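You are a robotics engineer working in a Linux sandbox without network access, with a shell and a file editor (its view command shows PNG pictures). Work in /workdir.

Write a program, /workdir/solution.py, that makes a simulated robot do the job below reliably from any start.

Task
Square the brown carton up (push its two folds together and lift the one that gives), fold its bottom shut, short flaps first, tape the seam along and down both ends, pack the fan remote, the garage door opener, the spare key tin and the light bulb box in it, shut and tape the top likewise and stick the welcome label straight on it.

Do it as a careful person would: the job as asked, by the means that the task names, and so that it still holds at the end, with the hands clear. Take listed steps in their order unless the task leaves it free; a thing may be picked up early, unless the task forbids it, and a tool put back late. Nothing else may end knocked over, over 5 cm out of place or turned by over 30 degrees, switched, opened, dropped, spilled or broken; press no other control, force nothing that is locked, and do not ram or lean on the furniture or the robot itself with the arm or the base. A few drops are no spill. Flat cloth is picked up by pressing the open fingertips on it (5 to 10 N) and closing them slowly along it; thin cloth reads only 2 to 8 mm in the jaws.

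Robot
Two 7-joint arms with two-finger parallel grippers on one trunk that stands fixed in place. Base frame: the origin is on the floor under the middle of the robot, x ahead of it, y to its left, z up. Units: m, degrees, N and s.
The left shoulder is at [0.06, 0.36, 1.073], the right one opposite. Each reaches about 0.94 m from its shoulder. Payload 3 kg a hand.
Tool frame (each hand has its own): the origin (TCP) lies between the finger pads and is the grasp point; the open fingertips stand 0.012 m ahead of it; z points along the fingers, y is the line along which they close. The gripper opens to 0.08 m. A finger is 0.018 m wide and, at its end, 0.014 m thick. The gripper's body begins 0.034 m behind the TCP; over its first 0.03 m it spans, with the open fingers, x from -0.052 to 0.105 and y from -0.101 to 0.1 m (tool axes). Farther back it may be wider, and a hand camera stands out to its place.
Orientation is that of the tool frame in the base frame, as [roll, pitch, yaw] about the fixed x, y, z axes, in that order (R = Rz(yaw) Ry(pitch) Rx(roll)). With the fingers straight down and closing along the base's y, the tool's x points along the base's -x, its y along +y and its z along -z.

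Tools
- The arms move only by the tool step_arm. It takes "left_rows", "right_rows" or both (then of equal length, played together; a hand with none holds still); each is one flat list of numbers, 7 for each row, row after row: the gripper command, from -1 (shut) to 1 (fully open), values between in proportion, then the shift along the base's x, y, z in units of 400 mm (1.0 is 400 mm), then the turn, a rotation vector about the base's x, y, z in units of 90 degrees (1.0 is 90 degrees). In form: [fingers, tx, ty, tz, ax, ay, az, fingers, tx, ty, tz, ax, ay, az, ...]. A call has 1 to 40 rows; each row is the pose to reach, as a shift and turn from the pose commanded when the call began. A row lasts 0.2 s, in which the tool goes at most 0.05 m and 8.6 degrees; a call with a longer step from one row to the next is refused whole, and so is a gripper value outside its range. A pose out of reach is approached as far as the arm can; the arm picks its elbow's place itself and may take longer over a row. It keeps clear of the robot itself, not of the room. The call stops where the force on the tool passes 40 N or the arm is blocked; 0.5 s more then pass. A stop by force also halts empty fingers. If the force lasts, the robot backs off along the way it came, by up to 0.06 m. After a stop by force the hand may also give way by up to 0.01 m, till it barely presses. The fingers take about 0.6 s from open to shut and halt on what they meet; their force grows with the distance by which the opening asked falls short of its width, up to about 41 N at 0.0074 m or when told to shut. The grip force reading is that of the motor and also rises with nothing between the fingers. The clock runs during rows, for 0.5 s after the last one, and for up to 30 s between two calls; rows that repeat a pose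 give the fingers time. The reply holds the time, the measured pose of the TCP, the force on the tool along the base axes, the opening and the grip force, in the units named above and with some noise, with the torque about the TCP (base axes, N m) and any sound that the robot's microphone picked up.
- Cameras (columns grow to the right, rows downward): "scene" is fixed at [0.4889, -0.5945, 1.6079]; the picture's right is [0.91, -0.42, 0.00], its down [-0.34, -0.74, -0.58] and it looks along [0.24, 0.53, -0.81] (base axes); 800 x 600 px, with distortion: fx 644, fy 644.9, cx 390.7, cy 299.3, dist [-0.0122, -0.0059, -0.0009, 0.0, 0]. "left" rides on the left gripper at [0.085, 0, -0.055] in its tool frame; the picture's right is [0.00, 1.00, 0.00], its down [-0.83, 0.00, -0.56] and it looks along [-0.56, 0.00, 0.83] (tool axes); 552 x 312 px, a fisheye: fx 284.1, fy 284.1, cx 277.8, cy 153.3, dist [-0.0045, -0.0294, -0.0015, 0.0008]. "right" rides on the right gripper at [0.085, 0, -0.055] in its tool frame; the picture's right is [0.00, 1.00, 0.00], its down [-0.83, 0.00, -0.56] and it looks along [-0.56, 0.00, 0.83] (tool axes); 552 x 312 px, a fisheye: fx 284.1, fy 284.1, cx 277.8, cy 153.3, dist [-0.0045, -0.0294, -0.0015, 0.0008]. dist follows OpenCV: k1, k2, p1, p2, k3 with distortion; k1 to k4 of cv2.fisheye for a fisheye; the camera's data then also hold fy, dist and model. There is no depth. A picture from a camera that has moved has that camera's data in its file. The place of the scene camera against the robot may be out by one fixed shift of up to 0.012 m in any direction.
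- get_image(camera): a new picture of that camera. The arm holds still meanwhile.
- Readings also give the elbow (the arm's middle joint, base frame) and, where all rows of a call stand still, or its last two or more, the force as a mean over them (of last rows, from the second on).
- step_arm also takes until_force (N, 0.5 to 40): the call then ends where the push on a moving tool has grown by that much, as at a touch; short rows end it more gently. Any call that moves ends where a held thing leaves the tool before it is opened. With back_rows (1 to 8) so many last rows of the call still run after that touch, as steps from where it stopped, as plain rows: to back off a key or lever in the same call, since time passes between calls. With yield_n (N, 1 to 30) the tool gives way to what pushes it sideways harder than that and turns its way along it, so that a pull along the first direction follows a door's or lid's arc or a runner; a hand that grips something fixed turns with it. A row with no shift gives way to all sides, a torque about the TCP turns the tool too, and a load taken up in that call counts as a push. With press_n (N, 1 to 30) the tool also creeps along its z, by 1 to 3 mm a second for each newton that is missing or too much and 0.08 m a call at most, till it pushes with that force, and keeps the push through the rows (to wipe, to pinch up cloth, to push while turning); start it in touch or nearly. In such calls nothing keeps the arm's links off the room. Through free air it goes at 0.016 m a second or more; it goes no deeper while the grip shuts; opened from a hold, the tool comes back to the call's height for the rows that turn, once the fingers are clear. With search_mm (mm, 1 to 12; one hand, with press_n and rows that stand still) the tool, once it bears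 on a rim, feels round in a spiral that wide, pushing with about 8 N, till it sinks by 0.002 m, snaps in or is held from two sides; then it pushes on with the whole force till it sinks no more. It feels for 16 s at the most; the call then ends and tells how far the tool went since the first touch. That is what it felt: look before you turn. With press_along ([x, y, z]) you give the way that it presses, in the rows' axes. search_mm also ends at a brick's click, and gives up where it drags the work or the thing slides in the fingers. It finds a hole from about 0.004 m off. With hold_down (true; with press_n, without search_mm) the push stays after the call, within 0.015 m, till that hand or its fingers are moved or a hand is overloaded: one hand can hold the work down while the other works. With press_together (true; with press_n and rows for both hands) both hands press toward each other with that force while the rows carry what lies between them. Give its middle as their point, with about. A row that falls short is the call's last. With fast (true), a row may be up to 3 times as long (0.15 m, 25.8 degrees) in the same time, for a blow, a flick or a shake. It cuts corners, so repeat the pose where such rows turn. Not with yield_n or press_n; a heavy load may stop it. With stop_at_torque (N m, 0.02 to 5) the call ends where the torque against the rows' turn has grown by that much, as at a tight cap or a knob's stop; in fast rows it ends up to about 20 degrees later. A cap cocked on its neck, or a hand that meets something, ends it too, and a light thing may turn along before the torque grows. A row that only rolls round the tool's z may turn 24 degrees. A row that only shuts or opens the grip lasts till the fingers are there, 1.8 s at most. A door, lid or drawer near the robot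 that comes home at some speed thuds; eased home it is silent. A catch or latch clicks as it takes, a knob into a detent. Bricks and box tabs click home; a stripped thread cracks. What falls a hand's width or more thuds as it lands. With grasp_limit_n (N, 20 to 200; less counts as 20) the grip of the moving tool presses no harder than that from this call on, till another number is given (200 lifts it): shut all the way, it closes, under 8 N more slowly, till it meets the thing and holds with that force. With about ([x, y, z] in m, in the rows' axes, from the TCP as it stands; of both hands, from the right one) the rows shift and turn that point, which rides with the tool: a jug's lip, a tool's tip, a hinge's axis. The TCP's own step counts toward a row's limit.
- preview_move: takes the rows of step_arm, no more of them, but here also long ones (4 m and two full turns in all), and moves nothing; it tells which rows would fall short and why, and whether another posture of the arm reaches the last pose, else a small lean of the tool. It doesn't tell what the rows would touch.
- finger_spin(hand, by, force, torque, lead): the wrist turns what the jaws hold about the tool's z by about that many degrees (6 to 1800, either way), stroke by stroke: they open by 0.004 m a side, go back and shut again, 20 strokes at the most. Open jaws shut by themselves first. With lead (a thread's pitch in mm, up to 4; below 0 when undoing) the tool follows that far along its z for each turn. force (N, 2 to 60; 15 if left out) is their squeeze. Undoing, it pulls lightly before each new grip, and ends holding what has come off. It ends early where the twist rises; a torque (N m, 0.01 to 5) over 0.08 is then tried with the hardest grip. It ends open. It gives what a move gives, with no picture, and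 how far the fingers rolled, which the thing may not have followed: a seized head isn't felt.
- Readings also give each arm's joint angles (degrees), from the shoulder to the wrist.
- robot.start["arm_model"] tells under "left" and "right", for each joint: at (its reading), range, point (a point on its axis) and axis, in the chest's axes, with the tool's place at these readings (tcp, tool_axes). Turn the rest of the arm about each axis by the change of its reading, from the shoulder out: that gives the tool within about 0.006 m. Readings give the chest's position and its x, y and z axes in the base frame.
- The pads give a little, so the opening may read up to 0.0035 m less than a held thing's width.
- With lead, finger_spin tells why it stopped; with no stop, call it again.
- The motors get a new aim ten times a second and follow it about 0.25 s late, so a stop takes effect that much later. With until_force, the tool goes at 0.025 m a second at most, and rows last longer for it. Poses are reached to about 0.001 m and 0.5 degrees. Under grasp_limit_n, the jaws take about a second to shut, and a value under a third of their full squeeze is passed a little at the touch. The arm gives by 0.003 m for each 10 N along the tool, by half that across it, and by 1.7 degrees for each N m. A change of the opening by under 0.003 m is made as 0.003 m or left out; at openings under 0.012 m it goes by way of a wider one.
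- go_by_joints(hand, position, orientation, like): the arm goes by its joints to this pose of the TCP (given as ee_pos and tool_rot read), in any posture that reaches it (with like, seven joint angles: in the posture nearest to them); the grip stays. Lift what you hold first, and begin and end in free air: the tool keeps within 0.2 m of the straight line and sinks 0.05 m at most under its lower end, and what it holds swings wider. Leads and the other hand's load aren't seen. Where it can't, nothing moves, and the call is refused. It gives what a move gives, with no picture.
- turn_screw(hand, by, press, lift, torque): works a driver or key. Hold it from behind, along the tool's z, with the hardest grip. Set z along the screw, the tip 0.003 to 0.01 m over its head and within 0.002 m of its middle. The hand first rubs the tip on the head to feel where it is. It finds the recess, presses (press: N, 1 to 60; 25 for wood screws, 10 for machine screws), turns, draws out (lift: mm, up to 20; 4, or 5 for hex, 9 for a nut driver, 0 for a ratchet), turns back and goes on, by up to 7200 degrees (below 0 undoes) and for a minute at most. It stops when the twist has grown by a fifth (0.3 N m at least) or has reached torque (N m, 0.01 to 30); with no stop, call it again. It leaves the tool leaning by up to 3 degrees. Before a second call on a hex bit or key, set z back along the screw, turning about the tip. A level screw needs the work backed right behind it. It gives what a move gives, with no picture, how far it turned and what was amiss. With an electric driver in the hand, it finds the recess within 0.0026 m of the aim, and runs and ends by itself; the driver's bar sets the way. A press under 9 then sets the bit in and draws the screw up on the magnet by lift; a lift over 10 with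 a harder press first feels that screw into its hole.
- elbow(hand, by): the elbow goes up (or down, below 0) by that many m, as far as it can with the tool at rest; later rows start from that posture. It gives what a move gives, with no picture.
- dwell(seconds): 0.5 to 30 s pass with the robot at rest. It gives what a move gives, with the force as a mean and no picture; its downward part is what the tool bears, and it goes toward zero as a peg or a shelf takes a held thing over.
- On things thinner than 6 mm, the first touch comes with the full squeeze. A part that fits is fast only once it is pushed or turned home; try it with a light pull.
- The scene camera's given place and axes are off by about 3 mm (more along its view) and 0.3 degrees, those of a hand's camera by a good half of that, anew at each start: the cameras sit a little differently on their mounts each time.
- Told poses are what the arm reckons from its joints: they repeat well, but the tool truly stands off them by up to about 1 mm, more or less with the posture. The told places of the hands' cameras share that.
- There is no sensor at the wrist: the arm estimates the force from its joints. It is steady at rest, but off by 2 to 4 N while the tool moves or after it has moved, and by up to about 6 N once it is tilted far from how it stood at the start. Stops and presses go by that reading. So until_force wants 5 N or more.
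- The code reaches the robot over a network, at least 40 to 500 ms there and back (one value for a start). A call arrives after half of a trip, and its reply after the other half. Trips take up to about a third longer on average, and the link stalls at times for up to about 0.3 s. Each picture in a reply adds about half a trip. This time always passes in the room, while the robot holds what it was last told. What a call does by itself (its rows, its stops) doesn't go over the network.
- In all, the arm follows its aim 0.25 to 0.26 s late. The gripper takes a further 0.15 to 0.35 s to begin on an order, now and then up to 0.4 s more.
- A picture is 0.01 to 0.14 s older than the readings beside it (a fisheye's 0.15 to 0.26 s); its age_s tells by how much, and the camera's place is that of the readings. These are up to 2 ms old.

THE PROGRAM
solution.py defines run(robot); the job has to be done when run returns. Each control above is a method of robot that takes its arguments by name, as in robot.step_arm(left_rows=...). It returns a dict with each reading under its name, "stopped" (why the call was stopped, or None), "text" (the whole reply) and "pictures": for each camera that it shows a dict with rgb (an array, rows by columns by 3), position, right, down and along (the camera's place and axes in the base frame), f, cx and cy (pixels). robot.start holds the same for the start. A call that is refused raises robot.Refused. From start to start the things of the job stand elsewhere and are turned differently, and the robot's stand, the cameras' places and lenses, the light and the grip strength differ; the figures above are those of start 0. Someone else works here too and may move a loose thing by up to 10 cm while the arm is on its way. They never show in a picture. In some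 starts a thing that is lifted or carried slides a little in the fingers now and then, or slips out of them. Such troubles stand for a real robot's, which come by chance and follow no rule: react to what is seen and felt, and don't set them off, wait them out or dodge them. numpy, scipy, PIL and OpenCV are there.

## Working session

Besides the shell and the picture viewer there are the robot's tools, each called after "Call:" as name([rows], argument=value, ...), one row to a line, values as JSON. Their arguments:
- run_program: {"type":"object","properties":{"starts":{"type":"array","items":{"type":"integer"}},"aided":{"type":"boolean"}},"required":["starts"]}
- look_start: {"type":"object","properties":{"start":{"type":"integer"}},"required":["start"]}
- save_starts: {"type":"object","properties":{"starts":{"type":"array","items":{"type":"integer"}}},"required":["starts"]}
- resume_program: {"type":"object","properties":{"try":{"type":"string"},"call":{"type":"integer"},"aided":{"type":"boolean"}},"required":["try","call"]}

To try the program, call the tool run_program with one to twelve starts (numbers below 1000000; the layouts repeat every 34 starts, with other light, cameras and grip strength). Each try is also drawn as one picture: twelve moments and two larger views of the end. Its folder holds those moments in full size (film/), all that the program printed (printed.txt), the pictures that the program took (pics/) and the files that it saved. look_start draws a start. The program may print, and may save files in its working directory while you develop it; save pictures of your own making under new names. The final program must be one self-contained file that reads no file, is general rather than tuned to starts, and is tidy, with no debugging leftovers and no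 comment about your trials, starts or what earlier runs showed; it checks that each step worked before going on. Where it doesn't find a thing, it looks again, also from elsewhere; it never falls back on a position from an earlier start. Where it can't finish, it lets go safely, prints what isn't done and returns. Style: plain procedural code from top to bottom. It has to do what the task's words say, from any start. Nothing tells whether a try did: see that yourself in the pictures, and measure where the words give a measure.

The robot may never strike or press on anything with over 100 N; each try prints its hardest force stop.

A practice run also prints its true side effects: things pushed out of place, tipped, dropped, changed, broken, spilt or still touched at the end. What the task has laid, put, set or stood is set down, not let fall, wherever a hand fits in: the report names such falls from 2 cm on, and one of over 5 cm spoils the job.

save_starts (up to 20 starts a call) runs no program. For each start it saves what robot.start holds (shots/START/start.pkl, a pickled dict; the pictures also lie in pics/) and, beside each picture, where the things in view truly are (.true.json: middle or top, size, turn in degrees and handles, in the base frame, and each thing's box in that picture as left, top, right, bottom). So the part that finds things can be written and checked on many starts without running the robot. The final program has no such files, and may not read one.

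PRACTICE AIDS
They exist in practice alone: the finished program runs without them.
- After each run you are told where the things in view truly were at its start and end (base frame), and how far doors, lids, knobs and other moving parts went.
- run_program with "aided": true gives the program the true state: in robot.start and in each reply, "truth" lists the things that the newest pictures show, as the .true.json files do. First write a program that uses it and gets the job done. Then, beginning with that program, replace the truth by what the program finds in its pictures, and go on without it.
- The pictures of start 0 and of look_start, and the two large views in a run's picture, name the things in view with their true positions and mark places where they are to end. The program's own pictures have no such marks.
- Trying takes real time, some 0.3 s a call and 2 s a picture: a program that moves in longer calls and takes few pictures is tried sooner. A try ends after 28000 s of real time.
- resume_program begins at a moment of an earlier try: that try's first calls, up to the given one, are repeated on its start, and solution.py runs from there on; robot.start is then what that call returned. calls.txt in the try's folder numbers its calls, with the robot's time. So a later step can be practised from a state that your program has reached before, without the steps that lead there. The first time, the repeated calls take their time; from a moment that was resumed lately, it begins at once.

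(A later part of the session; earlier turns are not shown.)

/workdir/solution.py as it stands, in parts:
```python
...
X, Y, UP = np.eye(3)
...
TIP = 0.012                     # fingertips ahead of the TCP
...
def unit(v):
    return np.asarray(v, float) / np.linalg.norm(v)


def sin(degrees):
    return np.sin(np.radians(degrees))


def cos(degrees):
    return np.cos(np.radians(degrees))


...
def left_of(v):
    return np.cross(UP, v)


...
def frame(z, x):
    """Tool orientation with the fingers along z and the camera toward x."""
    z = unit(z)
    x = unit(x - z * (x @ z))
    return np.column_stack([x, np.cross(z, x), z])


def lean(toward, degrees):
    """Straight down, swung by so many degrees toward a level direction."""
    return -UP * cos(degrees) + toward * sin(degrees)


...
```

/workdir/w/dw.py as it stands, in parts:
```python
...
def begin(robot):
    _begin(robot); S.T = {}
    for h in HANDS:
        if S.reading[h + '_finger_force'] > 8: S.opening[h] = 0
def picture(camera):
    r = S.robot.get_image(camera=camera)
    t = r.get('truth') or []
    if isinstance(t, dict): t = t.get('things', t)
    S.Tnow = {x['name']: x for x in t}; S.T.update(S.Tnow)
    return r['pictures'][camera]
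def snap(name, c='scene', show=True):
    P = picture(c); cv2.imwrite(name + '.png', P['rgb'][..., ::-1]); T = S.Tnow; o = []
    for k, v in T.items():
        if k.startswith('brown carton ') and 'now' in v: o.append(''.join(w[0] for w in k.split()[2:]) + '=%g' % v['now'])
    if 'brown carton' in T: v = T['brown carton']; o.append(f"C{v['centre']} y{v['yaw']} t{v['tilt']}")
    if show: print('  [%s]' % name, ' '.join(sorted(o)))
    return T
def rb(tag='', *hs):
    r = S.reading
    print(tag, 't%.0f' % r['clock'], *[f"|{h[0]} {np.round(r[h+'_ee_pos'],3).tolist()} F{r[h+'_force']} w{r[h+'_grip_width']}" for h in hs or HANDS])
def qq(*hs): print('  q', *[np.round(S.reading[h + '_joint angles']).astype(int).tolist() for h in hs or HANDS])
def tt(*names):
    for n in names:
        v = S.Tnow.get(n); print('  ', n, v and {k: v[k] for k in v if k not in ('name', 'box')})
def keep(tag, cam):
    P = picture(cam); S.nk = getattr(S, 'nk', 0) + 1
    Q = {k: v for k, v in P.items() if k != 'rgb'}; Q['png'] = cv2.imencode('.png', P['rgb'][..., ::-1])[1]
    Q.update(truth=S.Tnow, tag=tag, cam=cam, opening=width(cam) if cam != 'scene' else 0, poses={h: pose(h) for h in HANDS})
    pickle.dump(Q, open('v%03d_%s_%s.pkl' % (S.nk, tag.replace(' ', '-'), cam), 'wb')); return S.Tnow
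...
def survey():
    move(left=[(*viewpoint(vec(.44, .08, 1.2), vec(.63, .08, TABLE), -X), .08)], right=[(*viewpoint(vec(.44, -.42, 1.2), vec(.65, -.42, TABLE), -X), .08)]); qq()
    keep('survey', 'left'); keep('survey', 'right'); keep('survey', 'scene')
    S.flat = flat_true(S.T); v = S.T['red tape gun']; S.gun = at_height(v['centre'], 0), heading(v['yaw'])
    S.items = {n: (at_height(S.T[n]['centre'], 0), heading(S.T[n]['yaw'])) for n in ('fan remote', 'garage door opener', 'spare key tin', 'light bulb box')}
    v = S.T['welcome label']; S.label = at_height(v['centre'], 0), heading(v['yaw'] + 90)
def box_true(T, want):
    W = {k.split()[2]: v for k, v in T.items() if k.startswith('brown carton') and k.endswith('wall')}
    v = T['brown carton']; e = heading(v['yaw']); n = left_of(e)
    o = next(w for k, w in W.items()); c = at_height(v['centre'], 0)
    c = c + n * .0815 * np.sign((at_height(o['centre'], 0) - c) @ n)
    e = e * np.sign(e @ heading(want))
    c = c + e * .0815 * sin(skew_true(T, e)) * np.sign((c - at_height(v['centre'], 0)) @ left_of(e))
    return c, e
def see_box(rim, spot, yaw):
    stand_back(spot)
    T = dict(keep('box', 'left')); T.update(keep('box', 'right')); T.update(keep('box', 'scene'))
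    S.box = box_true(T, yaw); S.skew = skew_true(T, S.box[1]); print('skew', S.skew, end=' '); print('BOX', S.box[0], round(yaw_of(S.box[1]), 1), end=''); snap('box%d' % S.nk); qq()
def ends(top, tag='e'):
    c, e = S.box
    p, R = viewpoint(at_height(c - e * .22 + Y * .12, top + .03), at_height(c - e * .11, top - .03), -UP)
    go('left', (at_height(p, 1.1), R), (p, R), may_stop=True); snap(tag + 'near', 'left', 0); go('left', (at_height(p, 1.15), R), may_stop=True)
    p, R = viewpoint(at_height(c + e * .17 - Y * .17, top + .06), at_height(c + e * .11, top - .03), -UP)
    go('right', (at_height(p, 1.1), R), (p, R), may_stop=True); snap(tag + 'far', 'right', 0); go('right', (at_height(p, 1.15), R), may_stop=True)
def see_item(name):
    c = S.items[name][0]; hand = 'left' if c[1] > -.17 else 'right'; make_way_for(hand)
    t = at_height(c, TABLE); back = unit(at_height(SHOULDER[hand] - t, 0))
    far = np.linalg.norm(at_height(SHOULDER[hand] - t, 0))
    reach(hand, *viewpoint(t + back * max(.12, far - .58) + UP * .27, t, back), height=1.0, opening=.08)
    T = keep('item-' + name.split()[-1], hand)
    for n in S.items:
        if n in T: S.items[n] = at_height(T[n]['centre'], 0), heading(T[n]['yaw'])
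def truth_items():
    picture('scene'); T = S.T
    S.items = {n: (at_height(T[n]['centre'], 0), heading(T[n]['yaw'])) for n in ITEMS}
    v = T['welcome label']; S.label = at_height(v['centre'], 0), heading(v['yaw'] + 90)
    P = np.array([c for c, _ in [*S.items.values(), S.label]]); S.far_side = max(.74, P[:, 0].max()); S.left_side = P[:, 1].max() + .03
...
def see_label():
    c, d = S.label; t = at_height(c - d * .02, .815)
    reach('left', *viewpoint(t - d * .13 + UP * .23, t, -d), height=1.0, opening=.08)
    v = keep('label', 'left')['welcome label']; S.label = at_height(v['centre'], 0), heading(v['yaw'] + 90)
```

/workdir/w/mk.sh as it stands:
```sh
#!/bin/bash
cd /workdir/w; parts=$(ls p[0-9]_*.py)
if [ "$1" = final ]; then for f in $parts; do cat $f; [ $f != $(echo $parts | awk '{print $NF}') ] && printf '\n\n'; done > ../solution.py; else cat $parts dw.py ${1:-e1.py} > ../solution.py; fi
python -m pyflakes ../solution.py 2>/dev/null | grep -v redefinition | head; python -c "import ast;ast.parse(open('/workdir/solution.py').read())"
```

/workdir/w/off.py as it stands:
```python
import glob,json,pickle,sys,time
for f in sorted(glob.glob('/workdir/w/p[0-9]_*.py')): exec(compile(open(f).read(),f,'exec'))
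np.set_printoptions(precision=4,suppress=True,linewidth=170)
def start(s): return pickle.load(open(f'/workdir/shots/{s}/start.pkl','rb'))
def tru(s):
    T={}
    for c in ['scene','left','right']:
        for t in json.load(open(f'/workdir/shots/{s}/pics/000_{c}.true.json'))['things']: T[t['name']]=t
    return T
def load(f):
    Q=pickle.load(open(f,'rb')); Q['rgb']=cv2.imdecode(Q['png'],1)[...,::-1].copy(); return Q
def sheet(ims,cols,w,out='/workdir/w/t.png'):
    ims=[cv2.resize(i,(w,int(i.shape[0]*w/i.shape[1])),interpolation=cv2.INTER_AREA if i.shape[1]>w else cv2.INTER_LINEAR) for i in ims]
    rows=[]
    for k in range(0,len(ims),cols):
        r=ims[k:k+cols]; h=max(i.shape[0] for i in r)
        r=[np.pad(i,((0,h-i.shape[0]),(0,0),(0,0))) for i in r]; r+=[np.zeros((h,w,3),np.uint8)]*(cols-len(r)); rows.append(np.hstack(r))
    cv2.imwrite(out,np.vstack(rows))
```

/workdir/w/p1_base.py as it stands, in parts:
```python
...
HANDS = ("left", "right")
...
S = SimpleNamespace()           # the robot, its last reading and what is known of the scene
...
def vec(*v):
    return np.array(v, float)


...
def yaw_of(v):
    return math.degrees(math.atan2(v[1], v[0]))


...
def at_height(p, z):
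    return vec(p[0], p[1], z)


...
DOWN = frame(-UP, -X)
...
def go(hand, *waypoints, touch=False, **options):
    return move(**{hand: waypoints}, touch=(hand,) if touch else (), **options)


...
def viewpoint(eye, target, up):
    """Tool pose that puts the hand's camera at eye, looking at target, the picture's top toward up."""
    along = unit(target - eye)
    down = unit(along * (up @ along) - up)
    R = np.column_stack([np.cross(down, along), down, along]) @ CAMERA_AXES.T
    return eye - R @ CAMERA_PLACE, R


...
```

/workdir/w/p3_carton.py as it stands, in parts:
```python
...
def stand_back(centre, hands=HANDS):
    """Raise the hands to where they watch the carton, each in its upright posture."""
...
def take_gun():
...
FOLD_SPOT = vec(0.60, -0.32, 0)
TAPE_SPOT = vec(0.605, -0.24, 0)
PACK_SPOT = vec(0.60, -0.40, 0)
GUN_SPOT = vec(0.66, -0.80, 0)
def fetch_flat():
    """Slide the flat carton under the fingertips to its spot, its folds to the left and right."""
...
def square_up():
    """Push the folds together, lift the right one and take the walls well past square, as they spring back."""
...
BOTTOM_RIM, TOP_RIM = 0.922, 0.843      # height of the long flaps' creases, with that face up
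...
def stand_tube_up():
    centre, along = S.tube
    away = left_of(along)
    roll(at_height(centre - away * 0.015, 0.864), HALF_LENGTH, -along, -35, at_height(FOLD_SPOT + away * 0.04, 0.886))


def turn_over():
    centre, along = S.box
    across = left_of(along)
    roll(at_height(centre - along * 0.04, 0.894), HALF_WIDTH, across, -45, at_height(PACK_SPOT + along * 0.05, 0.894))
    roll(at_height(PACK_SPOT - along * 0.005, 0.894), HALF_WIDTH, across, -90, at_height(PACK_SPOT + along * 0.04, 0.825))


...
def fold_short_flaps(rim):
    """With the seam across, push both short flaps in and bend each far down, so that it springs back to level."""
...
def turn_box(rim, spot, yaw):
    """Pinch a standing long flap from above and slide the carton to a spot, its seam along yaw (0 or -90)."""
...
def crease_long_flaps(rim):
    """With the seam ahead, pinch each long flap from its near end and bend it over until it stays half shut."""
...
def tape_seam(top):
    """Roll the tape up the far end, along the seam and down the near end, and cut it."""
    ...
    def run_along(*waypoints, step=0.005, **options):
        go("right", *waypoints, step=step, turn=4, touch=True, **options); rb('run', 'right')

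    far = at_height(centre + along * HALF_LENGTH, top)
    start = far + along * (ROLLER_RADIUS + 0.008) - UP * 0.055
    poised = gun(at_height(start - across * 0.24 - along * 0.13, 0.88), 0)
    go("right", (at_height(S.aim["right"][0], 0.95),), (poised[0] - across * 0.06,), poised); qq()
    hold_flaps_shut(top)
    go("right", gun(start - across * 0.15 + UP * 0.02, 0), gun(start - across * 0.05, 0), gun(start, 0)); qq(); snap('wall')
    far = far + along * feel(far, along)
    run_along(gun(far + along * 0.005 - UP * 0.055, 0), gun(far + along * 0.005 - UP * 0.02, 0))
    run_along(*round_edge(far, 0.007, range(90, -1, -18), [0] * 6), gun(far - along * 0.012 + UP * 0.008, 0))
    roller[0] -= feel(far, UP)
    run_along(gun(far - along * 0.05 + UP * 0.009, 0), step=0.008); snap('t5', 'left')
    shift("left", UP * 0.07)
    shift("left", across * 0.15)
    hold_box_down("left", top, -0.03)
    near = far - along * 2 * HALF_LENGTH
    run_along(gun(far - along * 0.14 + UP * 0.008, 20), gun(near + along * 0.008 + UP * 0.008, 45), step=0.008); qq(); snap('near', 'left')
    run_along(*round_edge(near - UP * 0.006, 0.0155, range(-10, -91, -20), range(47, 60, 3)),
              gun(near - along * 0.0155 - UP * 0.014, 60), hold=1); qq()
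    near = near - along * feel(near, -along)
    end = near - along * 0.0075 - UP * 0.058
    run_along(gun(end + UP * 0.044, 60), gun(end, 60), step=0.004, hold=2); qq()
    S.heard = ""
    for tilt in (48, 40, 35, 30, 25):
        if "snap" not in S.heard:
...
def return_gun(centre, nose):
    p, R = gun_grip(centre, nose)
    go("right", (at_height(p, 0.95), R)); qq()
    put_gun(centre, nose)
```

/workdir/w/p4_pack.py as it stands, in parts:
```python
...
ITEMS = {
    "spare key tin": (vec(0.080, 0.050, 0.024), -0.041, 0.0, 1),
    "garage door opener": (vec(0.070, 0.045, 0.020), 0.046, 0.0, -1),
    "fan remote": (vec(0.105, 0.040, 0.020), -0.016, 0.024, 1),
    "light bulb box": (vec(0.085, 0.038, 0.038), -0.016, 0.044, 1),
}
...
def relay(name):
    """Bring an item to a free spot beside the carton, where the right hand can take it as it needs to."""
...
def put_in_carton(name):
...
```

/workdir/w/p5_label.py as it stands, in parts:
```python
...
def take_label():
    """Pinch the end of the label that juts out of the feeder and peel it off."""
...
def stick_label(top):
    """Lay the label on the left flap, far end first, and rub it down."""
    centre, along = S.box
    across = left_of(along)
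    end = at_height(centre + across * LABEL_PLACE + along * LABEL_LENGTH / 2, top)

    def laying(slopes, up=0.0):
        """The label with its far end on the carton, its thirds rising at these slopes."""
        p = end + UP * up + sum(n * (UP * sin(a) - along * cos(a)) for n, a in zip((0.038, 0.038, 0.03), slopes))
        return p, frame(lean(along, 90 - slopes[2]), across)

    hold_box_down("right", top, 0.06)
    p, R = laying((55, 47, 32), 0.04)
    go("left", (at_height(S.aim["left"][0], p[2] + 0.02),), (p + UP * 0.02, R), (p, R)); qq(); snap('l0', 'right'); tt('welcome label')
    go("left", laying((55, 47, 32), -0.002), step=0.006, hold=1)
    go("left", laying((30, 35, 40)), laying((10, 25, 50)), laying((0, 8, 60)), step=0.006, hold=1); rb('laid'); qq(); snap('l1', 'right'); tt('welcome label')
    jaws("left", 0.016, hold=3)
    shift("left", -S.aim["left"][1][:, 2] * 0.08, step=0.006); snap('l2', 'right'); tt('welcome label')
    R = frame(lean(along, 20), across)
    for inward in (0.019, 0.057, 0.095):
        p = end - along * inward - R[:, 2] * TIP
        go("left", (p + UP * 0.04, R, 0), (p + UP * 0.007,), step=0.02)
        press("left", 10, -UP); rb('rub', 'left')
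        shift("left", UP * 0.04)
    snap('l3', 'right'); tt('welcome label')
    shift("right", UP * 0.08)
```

View /workdir/w/t.png

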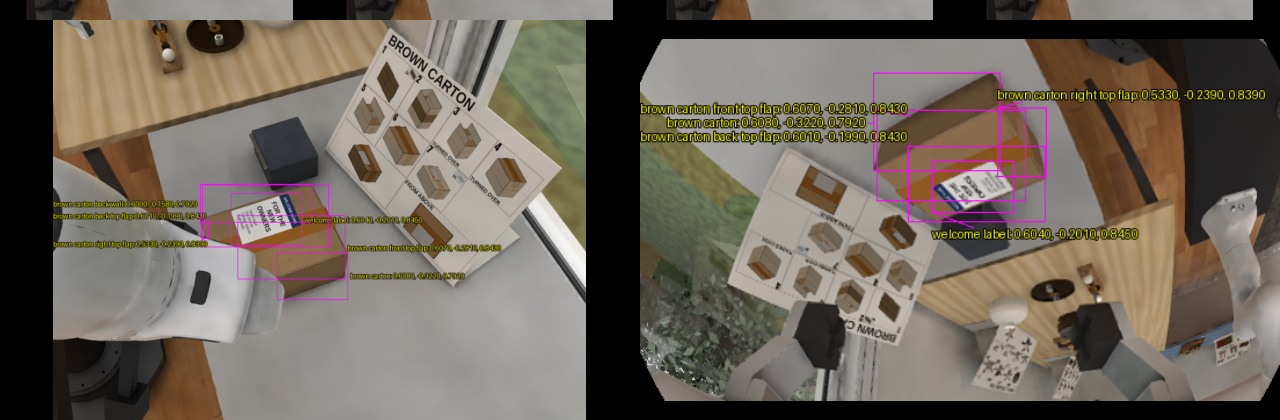

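```bash
cd /workdir/w
cat > e1.py <<'E'
def shut_face(rim, first_turn):
    if first_turn:
        turn_box(rim, FOLD_SPOT, 90); 
    see_box(rim, FOLD_SPOT, -90, 'open')
    fold_short_flaps(rim); see_box(rim, FOLD_SPOT, -90, 'short')
    turn_box(rim, TAPE_SPOT, 0); see_box(rim, TAPE_SPOT, 0, 'short')
    crease_long_flaps(rim); see_box(rim, TAPE_SPOT, 0, 'creased')
    take_gun(); keep('held', 'right'); tape_seam(rim + .002)
def run(robot):
    begin(robot); survey(); truth_items()
    take_gun(); home = S.gun
    go('right', (vec(.6, -.7, 1.05), DOWN)); keep('park', 'right'); keep('park', 'scene')
    return_gun(GUN_SPOT, X)
    fetch_flat(); square_up()
    stand_back(S.tube[0]); [keep('tube', c) for c in HANDS]; snap('tube'); print('TUBE', S.tube)
    stand_tube_up()
    shut_face(BOTTOM_RIM, False); return_gun(GUN_SPOT, X)
    see_box(BOTTOM_RIM, TAPE_SPOT, 0, 'taped')
    turn_over(); see_box(TOP_RIM, PACK_SPOT, 0, 'open')
    for name in ITEMS:
        for k in range(5):
            see_item(name); print(name, S.items[name][0], round(yaw_of(S.items[name][1])))
            if S.items[name][0][1] < -.18: break
            relay(name)
        put_in_carton(name); del S.items[name]
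        go('right', viewpoint(at_height(PACK_SPOT,1.12)-X*.03, at_height(PACK_SPOT,.76), -X)); T=keep('inside','right'); T={**keep('inside','scene'),**T}
        for n in ITEMS:
            if n in T and n not in S.items: print('    ',n,T[n]['centre'],T[n]['yaw'],T[n]['tilt'])
        S.box=box_true(T,0); print('   box',S.box[0],round(yaw_of(S.box[1]),1))
    shut_face(TOP_RIM, True); return_gun(*home)
    see_box(TOP_RIM, TAPE_SPOT, 0, 'taped'); see_label(); take_label(); keep('peeled', 'left'); stick_label(TOP_RIM+.002); see_box(TOP_RIM, TAPE_SPOT, 0, 'label')
    ends(TOP_RIM)
    print('\n' * 1500)
E
python - <<'E'
s=open('dw.py').read()
s=s.replace("def see_box(rim, spot, yaw):","def see_box(rim, spot, yaw, tag='box'):").replace("T = dict(keep('box', 'left')); T.update(keep('box', 'right')); T.update(keep('box', 'scene'))","T = dict(keep(tag, 'left')); T.update(keep(tag, 'right')); T.update(keep(tag, 'scene'))").replace("snap('box%d' % S.nk); qq()","state(T); qq()")
s+='''def state(T):
    o = [''.join(w[0] for w in k.split()[2:]) + '=%g' % v['now'] for k, v in T.items() if k.startswith('brown carton ') and 'now' in v]
    print(' ', *sorted(o))
'''
s=s.replace("def truth_items():\n    picture('scene'); T = S.T","def truth_items():\n    T = S.T")
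open('dw.py','w').write(s)
import re
s=open('p5_label.py').read(); s=re.sub(r"; snap\('l\d', 'right'\); tt\('welcome label'\)","",s).replace("    snap('l3', 'right'); tt('welcome label')\n",""); open('p5_label.py','w').write(s)
s=open('p3_carton.py').read(); s=s.replace("; snap('wall')","").replace("; snap('t5', 'left')","").replace("; snap('near', 'left')",""); open('p3_carton.py','w').write(s)
E
./mk.sh
```

```text
(no output)
```

Call:
run_program(starts=[4,16,24,30], aided=true)

```text
start 4: the program crashed; ended at 5 s after 4 calls; force stops 0; side effects: none; picture: runs/063_start4/film.png
truly, at the start (base frame, m): brown carton middle [0.715, -0.11, 0.742], turned -90.0 degrees; fan remote middle [0.769, 0.256, 0.75], turned 16.0 degrees; brown carton inside top [0.67, -0.11, 0.823], turned -90.0 degrees; garage door opener middle [0.605, 0.048, 0.75], turned -121.0 degrees; spare key tin middle [0.759, 0.096, 0.752], turned 8.0 degrees; light bulb box middle [0.73, 0.165, 0.759], turned -3.0 degrees; welcome label middle [0.855, 0.13, 0.815], turned -90.0 degrees; brown carton back bottom flap middle [0.624, -0.27, 0.751], turned to 0.0 degrees (shut 90.0, open 0.0); brown carton front bottom flap middle [0.624, -0.11, 0.742], turned to 0.0 degrees (shut 90.0, open 0.0); globe bulb middle [0.63, 0.488, 0.772], turned -90.0 degrees; brown carton left bottom flap middle [0.628, -0.08, 0.748], turned to 0.0 degrees (shut 90.0, open 0.0); brown carton right bottom flap middle [0.628, -0.3, 0.745], turned to -0.0 degrees (shut 90.0, open 0.0); finial nut middle [0.63, 0.532, 0.774], turned -90.0 degrees; brown carton back wall middle [0.715, -0.27, 0.751], turned to 178.0 degrees (shut 90.0, open 0.0); brown carton left wall middle [0.715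, -0.08, 0.748], turned to 2.0 degrees (shut 90.0, open 0.0); center post middle [0.63, 0.575, 0.791], turned -90.0 degrees
truly, at the end (base frame, m): fan remote middle [0.769, 0.256, 0.75], turned 16.0 degrees; brown carton inside top [0.67, -0.11, 0.823], turned -90.0 degrees; garage door opener middle [0.605, 0.048, 0.75], turned -121.0 degrees; spare key tin middle [0.759, 0.096, 0.752], turned 8.0 degrees; light bulb box middle [0.73, 0.165, 0.759], turned -3.0 degrees; welcome label middle [0.855, 0.13, 0.815], turned -90.0 degrees; brown carton right bottom flap middle [0.628, -0.3, 0.745], turned to -0.0 degrees (shut 90.0, open 0.0); brown carton back bottom flap middle [0.624, -0.27, 0.751], turned to 0.0 degrees (shut 90.0, open 0.0); brown carton left bottom flap middle [0.628, -0.08, 0.748], turned to 0.0 degrees (shut 90.0, open 0.0); red tape gun middle [0.739, -0.471, 0.769], turned 10.0 degrees; brown carton front bottom flap middle [0.624, -0.11, 0.742], turned to 0.0 degrees (shut 90.0, open 0.0)
truly, parts that move: brown carton back bottom flap turns from 90 (shut) to 0 (open) degrees: 0 at the start, 0 to 0 on the way, 0 at the end; brown carton front bottom flap turns from 90 (shut) to 0 (open) degrees: 0 at the start, 0 to 0 on the way, 0 at the end; brown carton left bottom flap turns from 90 (shut) to 0 (open) degrees: 0 at the start, 0 to 0 on the way, 0 at the end; brown carton right bottom flap turns from 90 (shut) to 0 (open) degrees: -0 at the start, -0 to -0 on the way, -0 at the end; brown carton back wall turns from 90 (shut) to 0 (open) degrees: 178 at the start, 178 to 178 on the way, 178 at the end; brown carton left wall turns from 90 (shut) to 0 (open) degrees: 2 at the start, 2 to 2 on the way, 2 at the end
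  q [16, 2, 14, 106, 5, 82, 29] [4, -12, -10, 121, -3, 80, -5]
Traceback (most recent call last):
  File "solution.py", line 936, in run
    begin(robot); survey(); truth_items()
                  ~~~~~~^^
  File "solution.py", line 882, in survey
    S.flat = flat_true(S.T); v = S.T['red tape gun']; S.gun = at_height(v['centre'], 0), heading(v['yaw'])
             ~~~~~~~~~^^^^^
  File "solution.py", line 875, in flat_true
    v = T['brown carton back wall']; e = -left_of(-vec(*v['axis'])); return at_height(v['centre'], 0) - e * .08, unit(e)
        ~^^^^^^^^^^^^^^^^^^^^^^^^^^
KeyError: 'brown carton back wall'

start 16: the program crashed; ended at 2 s after 4 calls; force stops 0; side effects: none; picture: runs/063_start16/film.png
truly, at the start (base frame, m): brown carton middle [0.689, -0.161, 0.742], turned -104.0 degrees; fan remote middle [0.681, 0.038, 0.75], turned 175.0 degrees; brown carton inside top [0.646, -0.15, 0.823], turned -104.0 degrees; garage door opener middle [0.845, 0.229, 0.75], turned -14.0 degrees; spare key tin middle [0.646, 0.195, 0.752], turned 35.0 degrees; light bulb box middle [0.759, 0.154, 0.759], turned 100.0 degrees; welcome label middle [0.841, 0.086, 0.815], turned -96.0 degrees; brown carton back bottom flap middle [0.562, -0.294, 0.751], turned to 0.0 degrees (shut 90.0, open 0.0); brown carton right bottom flap middle [0.559, -0.324, 0.745], turned to -0.0 degrees (shut 90.0, open 0.0); brown carton back wall middle [0.651, -0.316, 0.751], turned to 178.0 degrees (shut 90.0, open 0.0); brown carton front bottom flap middle [0.6, -0.139, 0.742], turned to 0.0 degrees (shut 90.0, open 0.0); brown carton left bottom flap middle [0.611, -0.111, 0.748], turned to 0.0 degrees (shut 90.0, open 0.0); brown carton right wall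 middle [0.643, -0.345, 0.745], turned to 2.0 degrees (shut 90.0, open 0.0); brown carton left wall middle [0.696, -0.132, 0.748], turned to 2.0 degrees (shut 90.0, open 0.0); brown carton back top flap middle [0.739, -0.338, 0.751], turned to 0.0 degrees (shut 90.0, open 0.0); brown carton right top flap middle [0.728, -0.366, 0.745], turned to -0.0 degrees (shut 90.0, open 0.0)
truly, at the end (base frame, m): fan remote middle [0.681, 0.038, 0.75], turned 175.0 degrees; brown carton inside top [0.646, -0.15, 0.823], turned -104.0 degrees; garage door opener middle [0.845, 0.229, 0.75], turned -14.0 degrees; spare key tin middle [0.646, 0.195, 0.752], turned 35.0 degrees; light bulb box middle [0.759, 0.154, 0.759], turned 100.0 degrees; welcome label middle [0.841, 0.086, 0.815], turned -96.0 degrees; brown carton right bottom flap middle [0.559, -0.324, 0.745], turned to -0.0 degrees (shut 90.0, open 0.0); brown carton back bottom flap middle [0.562, -0.294, 0.751], turned to 0.0 degrees (shut 90.0, open 0.0); brown carton right wall middle [0.643, -0.345, 0.745], turned to 2.0 degrees (shut 90.0, open 0.0); brown carton back wall middle [0.651, -0.316, 0.751], turned to 178.0 degrees (shut 90.0, open 0.0); brown carton left bottom flap middle [0.611, -0.111, 0.748], turned to 0.0 degrees (shut 90.0, open 0.0); brown carton right top flap middle [0.728, -0.366, 0.745], turned to -0.0 degrees (shut 90.0, open 0.0)
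truly, parts that move: brown carton back bottom flap turns from 90 (shut) to 0 (open) degrees: 0 at the start, 0 to 0 on the way, 0 at the end; brown carton right bottom flap turns from 90 (shut) to 0 (open) degrees: -0 at the start, -0 to -0 on the way, -0 at the end; brown carton back wall turns from 90 (shut) to 0 (open) degrees: 178 at the start, 178 to 178 on the way, 178 at the end; brown carton front bottom flap turns from 90 (shut) to 0 (open) degrees: 0 at the start, 0 to 0 on the way, 0 at the end; brown carton left bottom flap turns from 90 (shut) to 0 (open) degrees: 0 at the start, 0 to 0 on the way, 0 at the end; brown carton right wall turns from 90 (shut) to 0 (open) degrees: 2 at the start, 2 to 2 on the way, 2 at the end; brown carton left wall turns from 90 (shut) to 0 (open) degrees: 2 at the start, 2 to 2 on the way, 2 at the end; brown carton back top flap turns from 90 (shut) to 0 (open) degrees: 0 at the start, 0 to 0 on the way, 0 at the end
  q [20, 1, 10, 106, 6, 82, 29] [0, -12, -7, 121, -2, 80, -6]
Traceback (most recent call last):
  File "solution.py", line 936, in run
    begin(robot); survey(); truth_items()
                  ~~~~~~^^
  File "solution.py", line 882, in survey
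    S.flat = flat_true(S.T); v = S.T['red tape gun']; S.gun = at_height(v['centre'], 0), heading(v['yaw'])
                                 ~~~^^^^^^^^^^^^^^^^
KeyError: 'red tape gun'

start 24: the program crashed; ended at 102 s after 49 calls; force stops 1, the hardest at 40 N; side effects: none; picture: runs/063_start24/film.png
truly, at the start (base frame, m): brown carton middle [0.585, -0.237, 0.742], turned -2.0 degrees; fan remote middle [0.53, 0.005, 0.75], turned -5.0 degrees; brown carton inside top [0.583, -0.281, 0.823], turned -2.0 degrees; garage door opener middle [0.524, 0.133, 0.75], turned -179.0 degrees; spare key tin middle [0.649, -0.057, 0.752], turned 13.0 degrees; light bulb box middle [0.623, 0.114, 0.759], turned 109.0 degrees; welcome label middle [0.769, 0.037, 0.815], turned -119.0 degrees; brown carton left wall middle [0.555, -0.235, 0.748], turned to 2.0 degrees (shut 90.0, open 0.0); brown carton left bottom flap middle [0.551, -0.323, 0.748], turned to 0.0 degrees (shut 90.0, open 0.0); brown carton front bottom flap middle [0.581, -0.328, 0.742], turned to 0.0 degrees (shut 90.0, open 0.0); brown carton left top flap middle [0.559, -0.148, 0.748], turned to 0.0 degrees (shut 90.0, open 0.0); brown carton front top flap middle [0.589, -0.145, 0.742], turned to 0.0 degrees (shut 90.0, open 0.0); label feeder middle [0.791, 0.024, 0.777], turned -119.0 degrees; globe bulb middle [0.53, 0.388, 0.772], turned -90.0 degrees; brown carton back wall middle [0.745, -0.243, 0.751], turned to 178.0 degrees (shut 90.0, open 0.0); brown carton back bottom flap middle [0.741, -0.335, 0.751], turned to 0.0 degrees (shut 90.0, open 0.0)
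truly, at the end (base frame, m): fan remote middle [0.53, 0.005, 0.75], turned -5.0 degrees; brown carton inside top [0.553, -0.289, 0.823], turned -86.0 degrees; garage door opener middle [0.524, 0.133, 0.75], turned -179.0 degrees; spare key tin middle [0.649, -0.057, 0.752], turned 13.0 degrees; light bulb box middle [0.623, 0.114, 0.759], turned 109.0 degrees; welcome label middle [0.769, 0.037, 0.815], turned -119.0 degrees; brown carton left wall middle [0.595, -0.256, 0.748], turned to 2.0 degrees (shut 90.0, open 0.0); brown carton left top flap middle [0.683, -0.251, 0.748], turned to 0.2 degrees (shut 90.0, open 0.0); brown carton left bottom flap middle [0.508, -0.262, 0.748], turned to 0.2 degrees (shut 90.0, open 0.0); brown carton right wall middle [0.609, -0.476, 0.745], turned to 2.0 degrees (shut 90.0, open 0.0); brown carton back wall middle [0.608, -0.446, 0.751], turned to 178.0 degrees (shut 90.0, open 0.0); brown carton front top flap middle [0.689, -0.281, 0.742], turned to 0.1 degrees (shut 90.0, open 0.0); brown carton front bottom flap middle [0.506, -0.292, 0.742], turned to 0.0 degrees (shut 90.0, open 0.0); brown carton back top flap middle [0.699, -0.44, 0.751], turned to 0.4 degrees (shut 90.0, open 0.0); brown carton back bottom flap middle [0.516, -0.452, 0.751], turned to 0.4 degrees (shut 90.0, open 0.0); label feeder middle [0.791, 0.024, 0.777], turned -119.0 degrees
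truly, parts that move: brown carton left wall turns from 90 (shut) to 0 (open) degrees: 2 at the start, 2 to 2 on the way, 2 at the end; brown carton left bottom flap turns from 90 (shut) to 0 (open) degrees: 0 at the start, 0 to 0.2 on the way, 0.2 at the end; brown carton front bottom flap turns from 90 (shut) to 0 (open) degrees: 0 at the start, 0 to 0.1 on the way, 0 at the end; brown carton left top flap turns from 90 (shut) to 0 (open) degrees: 0 at the start, 0 to 0.2 on the way, 0.2 at the end; brown carton front top flap turns from 90 (shut) to 0 (open) degrees: 0 at the start, 0 to 0.1 on the way, 0.1 at the end; brown carton back wall turns from 90 (shut) to 0 (open) degrees: 178 at the start, 178 to 178 on the way, 178 at the end; brown carton back bottom flap turns from 90 (shut) to 0 (open) degrees: 0 at the start, 0 to 0.4 on the way, 0.4 at the end; brown carton right bottom flap turns from 90 (shut) to 0 (open) degrees: -0 at the start, -0 to -0 on the way, -0 at the end
  q [17, 1, 13, 106, 5, 82, 29] [-3, -12, -4, 121, -2, 80, -6]
  q [17, 2, 13, 106, 6, 82, 29] [-28, 39, -14, 81, 11, 61, -45]
   STOP stopped in row 22 (right hand): the force on the tool passed its limit at 40 N (the readings are from after the stop); the commanded pose is now the m
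Traceback (most recent call last):
  File "solution.py", line 940, in run
    fetch_flat(); square_up()
                  ~~~~~~~~~^^
  File "solution.py", line 396, in square_up
    move([backstop(a) for a in angles], [lifter(a, np.interp(a, [8, 30], [gap, -0.010])) for a in angles],
    ~~~~^^^^^^^^^^^^^^^^^^^^^^^^^^^^^^^^^^^^^^^^^^^^^^^^^^^^^^^^^^^^^^^^^^^^^^^^^^^^^^^^^^^^^^^^^^^^^^^^^^
  File "solution.py", line 839, in move
    ok = _move(*a, **k); return ok
  File "solution.py", line 159, in move
    need(may_stop, f"a move of the {' and the '.join(ways)} hand ended early ({S.reading['stopped'] or 'out of reach'})")
    ~~~~^^^^^^^^^^^^^^^^^^^^^^^^^^^^^^^^^^^^^^^^^^^^^^^^^^^^^^^^^^^^^^^^^^^^^^^^^^^^^^^^^^^^^^^^^^^^^^^^^^^^^^^^^^^^^^^^^
  File "solution.py", line 27, in need
    raise Failed(trouble)
<run_path>.Failed: a move of the left and the right hand ended early (stopped in row 22 (right hand): the force on the tool passed its limit at 40 N (the readings are from after the stop); the commanded pose is now the measured one)

start 30: the program crashed; ended at 329 s after 148 calls; force stops 0; side effects: none; picture: runs/063_start30/film.png
truly, at the start (base frame, m): brown carton middle [0.557, -0.129, 0.742], turned -68.0 degrees; fan remote middle [0.654, 0.229, 0.75], turned 163.0 degrees; brown carton inside top [0.515, -0.145, 0.823], turned -68.0 degrees; garage door opener middle [0.499, 0.043, 0.75], turned -162.0 degrees; spare key tin middle [0.624, 0.118, 0.752], turned -24.0 degrees; light bulb box middle [0.539, 0.139, 0.759], turned -91.0 degrees; welcome label middle [0.781, 0.088, 0.815], turned -91.0 degrees; brown carton back wall middle [0.615, -0.277, 0.751], turned to 178.0 degrees (shut 90.0, open 0.0); brown carton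 back top flap middle [0.7, -0.244, 0.751], turned to 0.0 degrees (shut 90.0, open 0.0); brown carton back bottom flap middle [0.53, -0.311, 0.751], turned to 0.0 degrees (shut 90.0, open 0.0); red tape gun middle [0.636, -0.454, 0.769], turned 17.0 degrees; brown carton front top flap middle [0.642, -0.095, 0.742], turned to 0.0 degrees (shut 90.0, open 0.0); brown carton left wall middle [0.546, -0.101, 0.748], turned to 2.0 degrees (shut 90.0, open 0.0); brown carton front bottom flap middle [0.472, -0.162, 0.742], turned to 0.0 degrees (shut 90.0, open 0.0); brown carton left top flap middle [0.627, -0.069, 0.748], turned to 0.0 degrees (shut 90.0, open 0.0); brown carton left bottom flap middle [0.464, -0.133, 0.748], turned to 0.0 degrees (shut 90.0, open 0.0)
truly, at the end (base frame, m): brown carton middle [0.638, -0.481, 0.854], turned -91.0 degrees; fan remote middle [0.654, 0.229, 0.75], turned 163.0 degrees; garage door opener middle [0.499, 0.043, 0.75], turned -162.0 degrees; spare key tin middle [0.624, 0.118, 0.752], turned -24.0 degrees; light bulb box middle [0.539, 0.139, 0.759], turned -91.0 degrees; welcome label middle [0.781, 0.088, 0.815], turned -91.0 degrees; brown carton left wall middle [0.64, -0.399, 0.965], turned to 90.3 degrees (shut 90.0, open 0.0); brown carton back wall middle [0.641, -0.317, 0.854], turned to 89.7 degrees (shut 90.0, open 0.0); brown carton left bottom flap middle [0.685, -0.399, 0.925], turned to 91.6 degrees (shut 90.0, open 0.0); brown carton front bottom flap middle [0.689, -0.441, 0.853], turned to 90.4 degrees (shut 90.0, open 0.0); brown carton left top flap middle [0.552, -0.397, 0.965], turned to 0.0 degrees (shut 90.0, open 0.0); brown carton front top flap middle [0.547, -0.479, 0.854], turned to 0.5 degrees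 (shut 90.0, open 0.0); brown carton back bottom flap middle [0.691, -0.359, 0.854], turned to 90.4 degrees (shut 90.0, open 0.0); brown carton back top flap middle [0.55, -0.316, 0.854], turned to 0.8 degrees (shut 90.0, open 0.0); brown carton right wall middle [0.64, -0.4, 0.742], turned to 90.3 degrees (shut 90.0, open 0.0); brown carton right top flap middle [0.552, -0.398, 0.743], turned to 1.1 degrees (shut 90.0, open 0.0)
truly, parts that move: brown carton back wall turns from 90 (shut) to 0 (open) degrees: 178 at the start, 45 to 178 on the way, 89.7 at the end; brown carton back top flap turns from 90 (shut) to 0 (open) degrees: 0 at the start, -0.3 to 4.1 on the way, 0.8 at the end; brown carton back bottom flap turns from 90 (shut) to 0 (open) degrees: 0 at the start, -0.2 to 90.5 on the way, 90.4 at the end; brown carton front top flap turns from 90 (shut) to 0 (open) degrees: 0 at the start, 0 to 0.9 on the way, 0.5 at the end; brown carton left wall turns from 90 (shut) to 0 (open) degrees: 2 at the start, 2 to 135 on the way, 90.3 at the end; brown carton front bottom flap turns from 90 (shut) to 0 (open) degrees: 0 at the start, -0.1 to 90.5 on the way, 90.4 at the end; brown carton left top flap turns from 90 (shut) to 0 (open) degrees: 0 at the start, 0 to 0 on the way, 0 at the end; brown carton left bottom flap turns from 90 (shut) to 0 (open) degrees: 0 at the start, 0 to 150.8 on the way, 91.6 at the end
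, -16, 1, 158, 77, 100, -8]
run t281 |r [0.335, -0.238, 1.026] F[1.1, 2.0, -3.7] w0.0219
  q [42, 34, 1, 97, 49, 33, -85] [-18, -16, -2, 167, 72, 99, -32]
feel -0.0043 t285 |l [0.579, -0.168, 0.938] F[2.1, -0.8, 23.7] w0.0394 |r [0.346, -0.238, 1.026] F[-5.1, 2.4, -3.5] w0.0221
run t288 |r [0.348, -0.238, 0.985] F[-4.2, 2.9, -4.5] w0.0221
  q [42, 34, 1, 97, 49, 33, -85] [-17, -5, -1, 163, 73, 97, -38]
run t291 |r [0.375, -0.238, 1.012] F[-2.9, 0.9, -3.6] w0.0222
run t293 |r [0.396, -0.237, 1.026] F[-6.8, 1.3, -1.6] w0.0222
  q [43, 30, 0, 97, 45, 37, -80] [-4, 12, -14, 105, 3, 64, -19]
  q [43, 30, 0, 97, 45, 37, -80] [-27, 39, -17, 81, 12, 62, -46]
skew -0.3 BOX [ 0.607  -0.2315  0.    ] -1.0  bbf=90.5 bw=89.7 fbf=90.4 lbf=93 lw=90.3 rbf=92.6
  q [46, -12, -4, 119, 5, 56, -19] [-11, -28, -9, 131, 13, 74, -81]
   SHORT t329 |l [0.652, -0.252, 1.002] F[0.8, -1.2, -0.8] w0.0395 |r [0.649, -0.548, 0.994] F[1.5, 3.1, -1.0] w0.0398
  q [39, 52, -2, 67, 94, 57, 85] [-26, 48, -14, 73, 62, 119, 65]
Traceback (most recent call last):
  File "solution.py", line 945, in run
    turn_over(); see_box(TOP_RIM, PACK_SPOT, 0, 'open')
    ~~~~~~~~~^^
  File "solution.py", line 445, in turn_over
    roll(at_height(centre - along * 0.04, 0.894), HALF_WIDTH, across, -45, at_height(PACK_SPOT + along * 0.05, 0.894))
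    ~~~~^^^^^^^^^^^^^^^^^^^^^^^^^^^^^^^^^^^^^^^^^^^^^^^^^^^^^^^^^^^^^^^^^^^^^^^^^^^^^^^^^^^^^^^^^^^^^^^^^^^^^^^^^^^^^^
  File "solution.py", line 433, in roll
    both((to, angle + 90, 0.012), (to + UP * 0.08, min(angle + 90, 20), 0.05), step=0.015)
    ~~~~^^^^^^^^^^^^^^^^^^^^^^^^^^^^^^^^^^^^^^^^^^^^^^^^^^^^^^^^^^^^^^^^^^^^^^^^^^^^^^^^^^
  File "solution.py", line 426, in both
    return move(*zip(*(hands(*station) for station in stations)), **options)
  File "solution.py", line 839, in move
    ok = _move(*a, **k); return ok
  File "solution.py", line 159, in move
    need(may_stop, f"a move of the {' and the '.join(ways)} hand ended early ({S.reading['stopped'] or 'out of reach'})")
    ~~~~^^^^^^^^^^^^^^^^^^^^^^^^^^^^^^^^^^^^^^^^^^^^^^^^^^^^^^^^^^^^^^^^^^^^^^^^^^^^^^^^^^^^^^^^^^^^^^^^^^^^^^^^^^^^^^^^^
  File "solution.py", line 27, in need
    raise Failed(trouble)
<run_path>.Failed: a move of the left and the right hand ended early (out of reach)
```

```bash
cd /workdir; tail -22 runs/063_start24/calls.txt | cut -c1-150; ls runs/063_start24/film; head -20 runs/063_start30/printed.txt | cut -c1-160; python - <<'E'
import cv2,glob
f=sorted(glob.glob('runs/063_start24/film/*'))
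print(f)
a=cv2.imread('runs/063_start24/film.png'); cv2.imwrite('w/t.png',a[390:])
E
```

```text
28 56.7 s step_arm
29 60.5 s step_arm
30 62.1 s step_arm
31 65.1 s step_arm
32 65.4 s get_image
33 68.4 s step_arm
34 71.0 s step_arm
35 73.4 s step_arm
36 75.0 s step_arm
37 78.0 s step_arm
38 78.3 s get_image
39 82.6 s step_arm
40 85.4 s step_arm
41 88.2 s step_arm
42 89.4 s step_arm
43 90.6 s step_arm
44 91.8 s step_arm
45 93.0 s step_arm
46 94.3 s step_arm
47 95.5 s step_arm
48 96.7 s step_arm
49 101.7 s step_arm
00_0s.png
01_9s.png
02_15s.png
03_21s.png
04_36s.png
05_45s.png
06_57s.png
07_62s.png
08_73s.png
09_88s.png
10_94s.png
11_102s.png
  q [15, 2, 15, 106, 5, 83, 29] [-1, -12, -6, 121, -2, 80, -6]
  q [15, 2, 15, 106, 5, 82, 29] [-27, 39, -16, 81, 11, 61, -45]
  [tube] C[0.6, -0.314, 0.742] y-88.0 t0 bbf=0 btf=0 bw=88.2 lbf=0 ltf=0 lw=91.8 rbf=-0 rtf=-0 rw=91.8
TUBE (array([ 0.5981, -0.302 ,  0.    ]), array([ 0.0349, -0.9994,  0.    ]))
skew -0.3 BOX [ 0.6004 -0.3187  0.    ] -88.0  bbf=0 fbf=0.1 lbf=0 ltf=0 lw=90.3 rbf=0 rtf=-0 rw=90.3
  q [10, -3, 36, 109, 6, 57, -14] [7, -27, -32, 125, 3, 75, -82]
skew 0.5 BOX [ 0.6005 -0.3203  0.    ] -89.0  bbf=0 fbf=0.1 lbf=90.3 ltf=0 lw=89.5 rbf=90.6 rtf=-0 rw=89.5
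  q [16, -3, 31, 109, 6, 57, -14] [9, -28, -34, 125, 2, 75, -81]
skew 2.4 BOX [ 0.6064 -0.2395  0.    ] 0.0  bbf=0 bw=92.4 fbf=-0.1 lbf=90.3 lw=87.6 rbf=90.6
  q [14, -13, 25, 118, 13, 57, -25] [-15, -28, -6, 130, 15, 74, -82]
skew 2.4 BOX [ 0.6074 -0.2375  0.    ] 0.0  bbf=40.7 bw=92.4 fbf=40.5 lbf=90.2 lw=87.6 rbf=90.5
  q [48, -12, -6, 119, 4, 57, -19] [-15, -28, -6, 131, 15, 74, -82]
  q [48, -12, -6, 119, 4, 57, -19] [-29, 36, -4, 90, 71, 117, 49]
shut t241 |l [0.547, -0.238, 0.938] F[3.9, -1.0, 19.3] w0.0275
  q [64, 42, -10, 82, -35, 46, -92] [-10, 44, 4, 79, 83, 94, 57]
feel -0.0027 t248 |l [0.547, -0.238, 0.938] F[3.9, -0.9, 20.6] w0.0275 |r [0.762, -0.237, 1.052] F[2.6, 3.3, -3.6] w0.0219
run t250 |r [0.758, -0.238, 1.086] F[4.5, 2.9, -2.7] w0.0219
run t253 |r [0.74, -0.237, 1.117] F[2.1, 1.9, 3.7] w0.0219
feel -0.0012 t257 |l [0.547, -0.239, 0.938] F[4.4, -1.3, 20.2] w0.0275 |r [0.739, -0.237, 1.117] F[2.1, 2.1, 3.5] w0.0219
run t258 |r [0.703, -0.237, 1.117] F[4.1, 2.4, 10.8] w0.0219
['runs/063_start24/film/00_0s.png', 'runs/063_start24/film/01_9s.png', 'runs/063_start24/film/02_15s.png', 'runs/063_start24/film/03_21s.png', 'runs/063_start24/film/04_36s.png', 'runs/063_start24/film/05_45s.png', 'runs/063_start24/film/06_57s.png', 'runs/063_start24/film/07_62s.png', 'runs/063_start24/film/08_73s.png', 'runs/063_start24/film/09_88s.png', 'runs/063_start24/film/10_94s.png', 'runs/063_start24/film/11_102s.png']
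```

View /workdir/w/t.png

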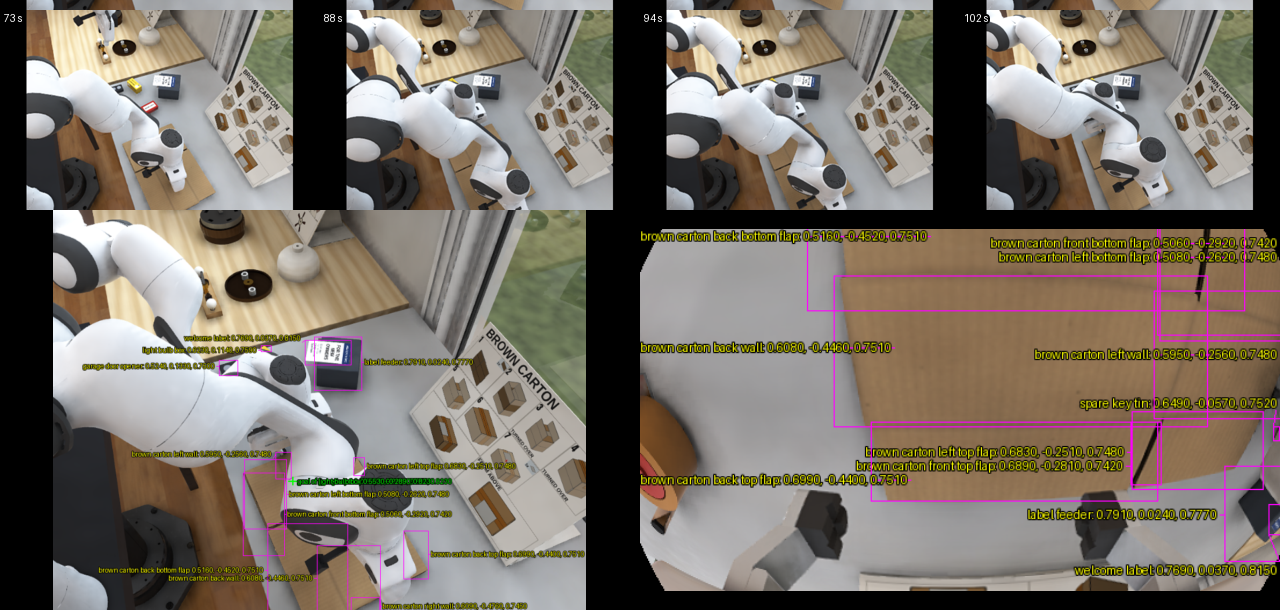

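```bash
cd /workdir; python - <<'E'
exec(open('/workdir/w/off.py').read())
for f in sorted(glob.glob('runs/063_start24/v*flat*')):
    T=load(f)['truth']; print(f[-20:],{k[13:]:(v['centre'],v.get('yaw'),v.get('axis')) for k,v in T.items() if k in('brown carton','brown carton back wall','brown carton inside top')})
E
```

```text
/v007_flat_right.pkl {'back wall': ([0.745, -0.243, 0.751], None, [-0.04, -1.0, 0.0])}
/v008_flat_right.pkl {'back wall': ([0.669, -0.432, 0.751], None, [-0.72, -0.7, 0.0])}
/v009_flat_right.pkl {'back wall': ([0.629, -0.456, 0.751], None, [-0.95, -0.31, 0.0])}
/v010_flat_right.pkl {'back wall': ([0.608, -0.459, 0.751], None, [-1.0, -0.07, 0.0])}
```

```bash
cd /workdir/w; cp e1.py e_full.py; cat > e2.py <<'E'
def run(robot):
    begin(robot); along=unit(vec(.07,-1,0)); centre=vec(.608,-.459,0)-.08*along
    fold, hinge = centre - along * 0.19, centre + along * 0.03
    def corner(angle):
        return at_height(hinge, 0.7435) + 0.16 * (along * cos(angle) + UP * sin(angle))
    def finger_at(tip, side, tilt):
        R = frame(lean(-along, tilt), -left_of(along))
        return tip - side * 0.039 * (along * cos(tilt) - UP * sin(tilt)) - R[:, 2] * TIP, R, 0.078
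    def lifter(angle, gap):
        return finger_at(corner(angle) + along * gap - UP * 0.003, 1, 6)
    def st(tag):
        picture('right'); T=S.Tnow; v=T.get('brown carton back wall') or {}
        rb(tag); print('      ',v.get('centre'),v.get('now'))
    st('0')
    for gap in (-.004,-.012,-.016,-.020,-.024):
        go('right',lifter(2,gap),step=.003,touch=True); st(gap)
    for a in (3,4,6,8,10,13,16,20):
        go('right',lifter(a,gap),step=.003,touch=True); st(a)
E
cat >> dw.py <<'E'
def guarded(f):
    def run(robot):
        import traceback
        try: f(robot)
        except Exception as e:
            print('FAILED', repr(e)[:200], [f'{x.name}:{x.lineno}' for x in traceback.extract_tb(e.__traceback__)][1:]); rb(); qq()
        print(' \n' * 1100)
    return run
E
sed -i 's|else cat $parts dw.py ${1:-e1.py} > ../solution.py; fi|else (cat $parts dw.py ${1:-e1.py}; echo "run = guarded(run)") > ../solution.py; fi|' mk.sh; ./mk.sh e2.py
```

```text
(no output)
```

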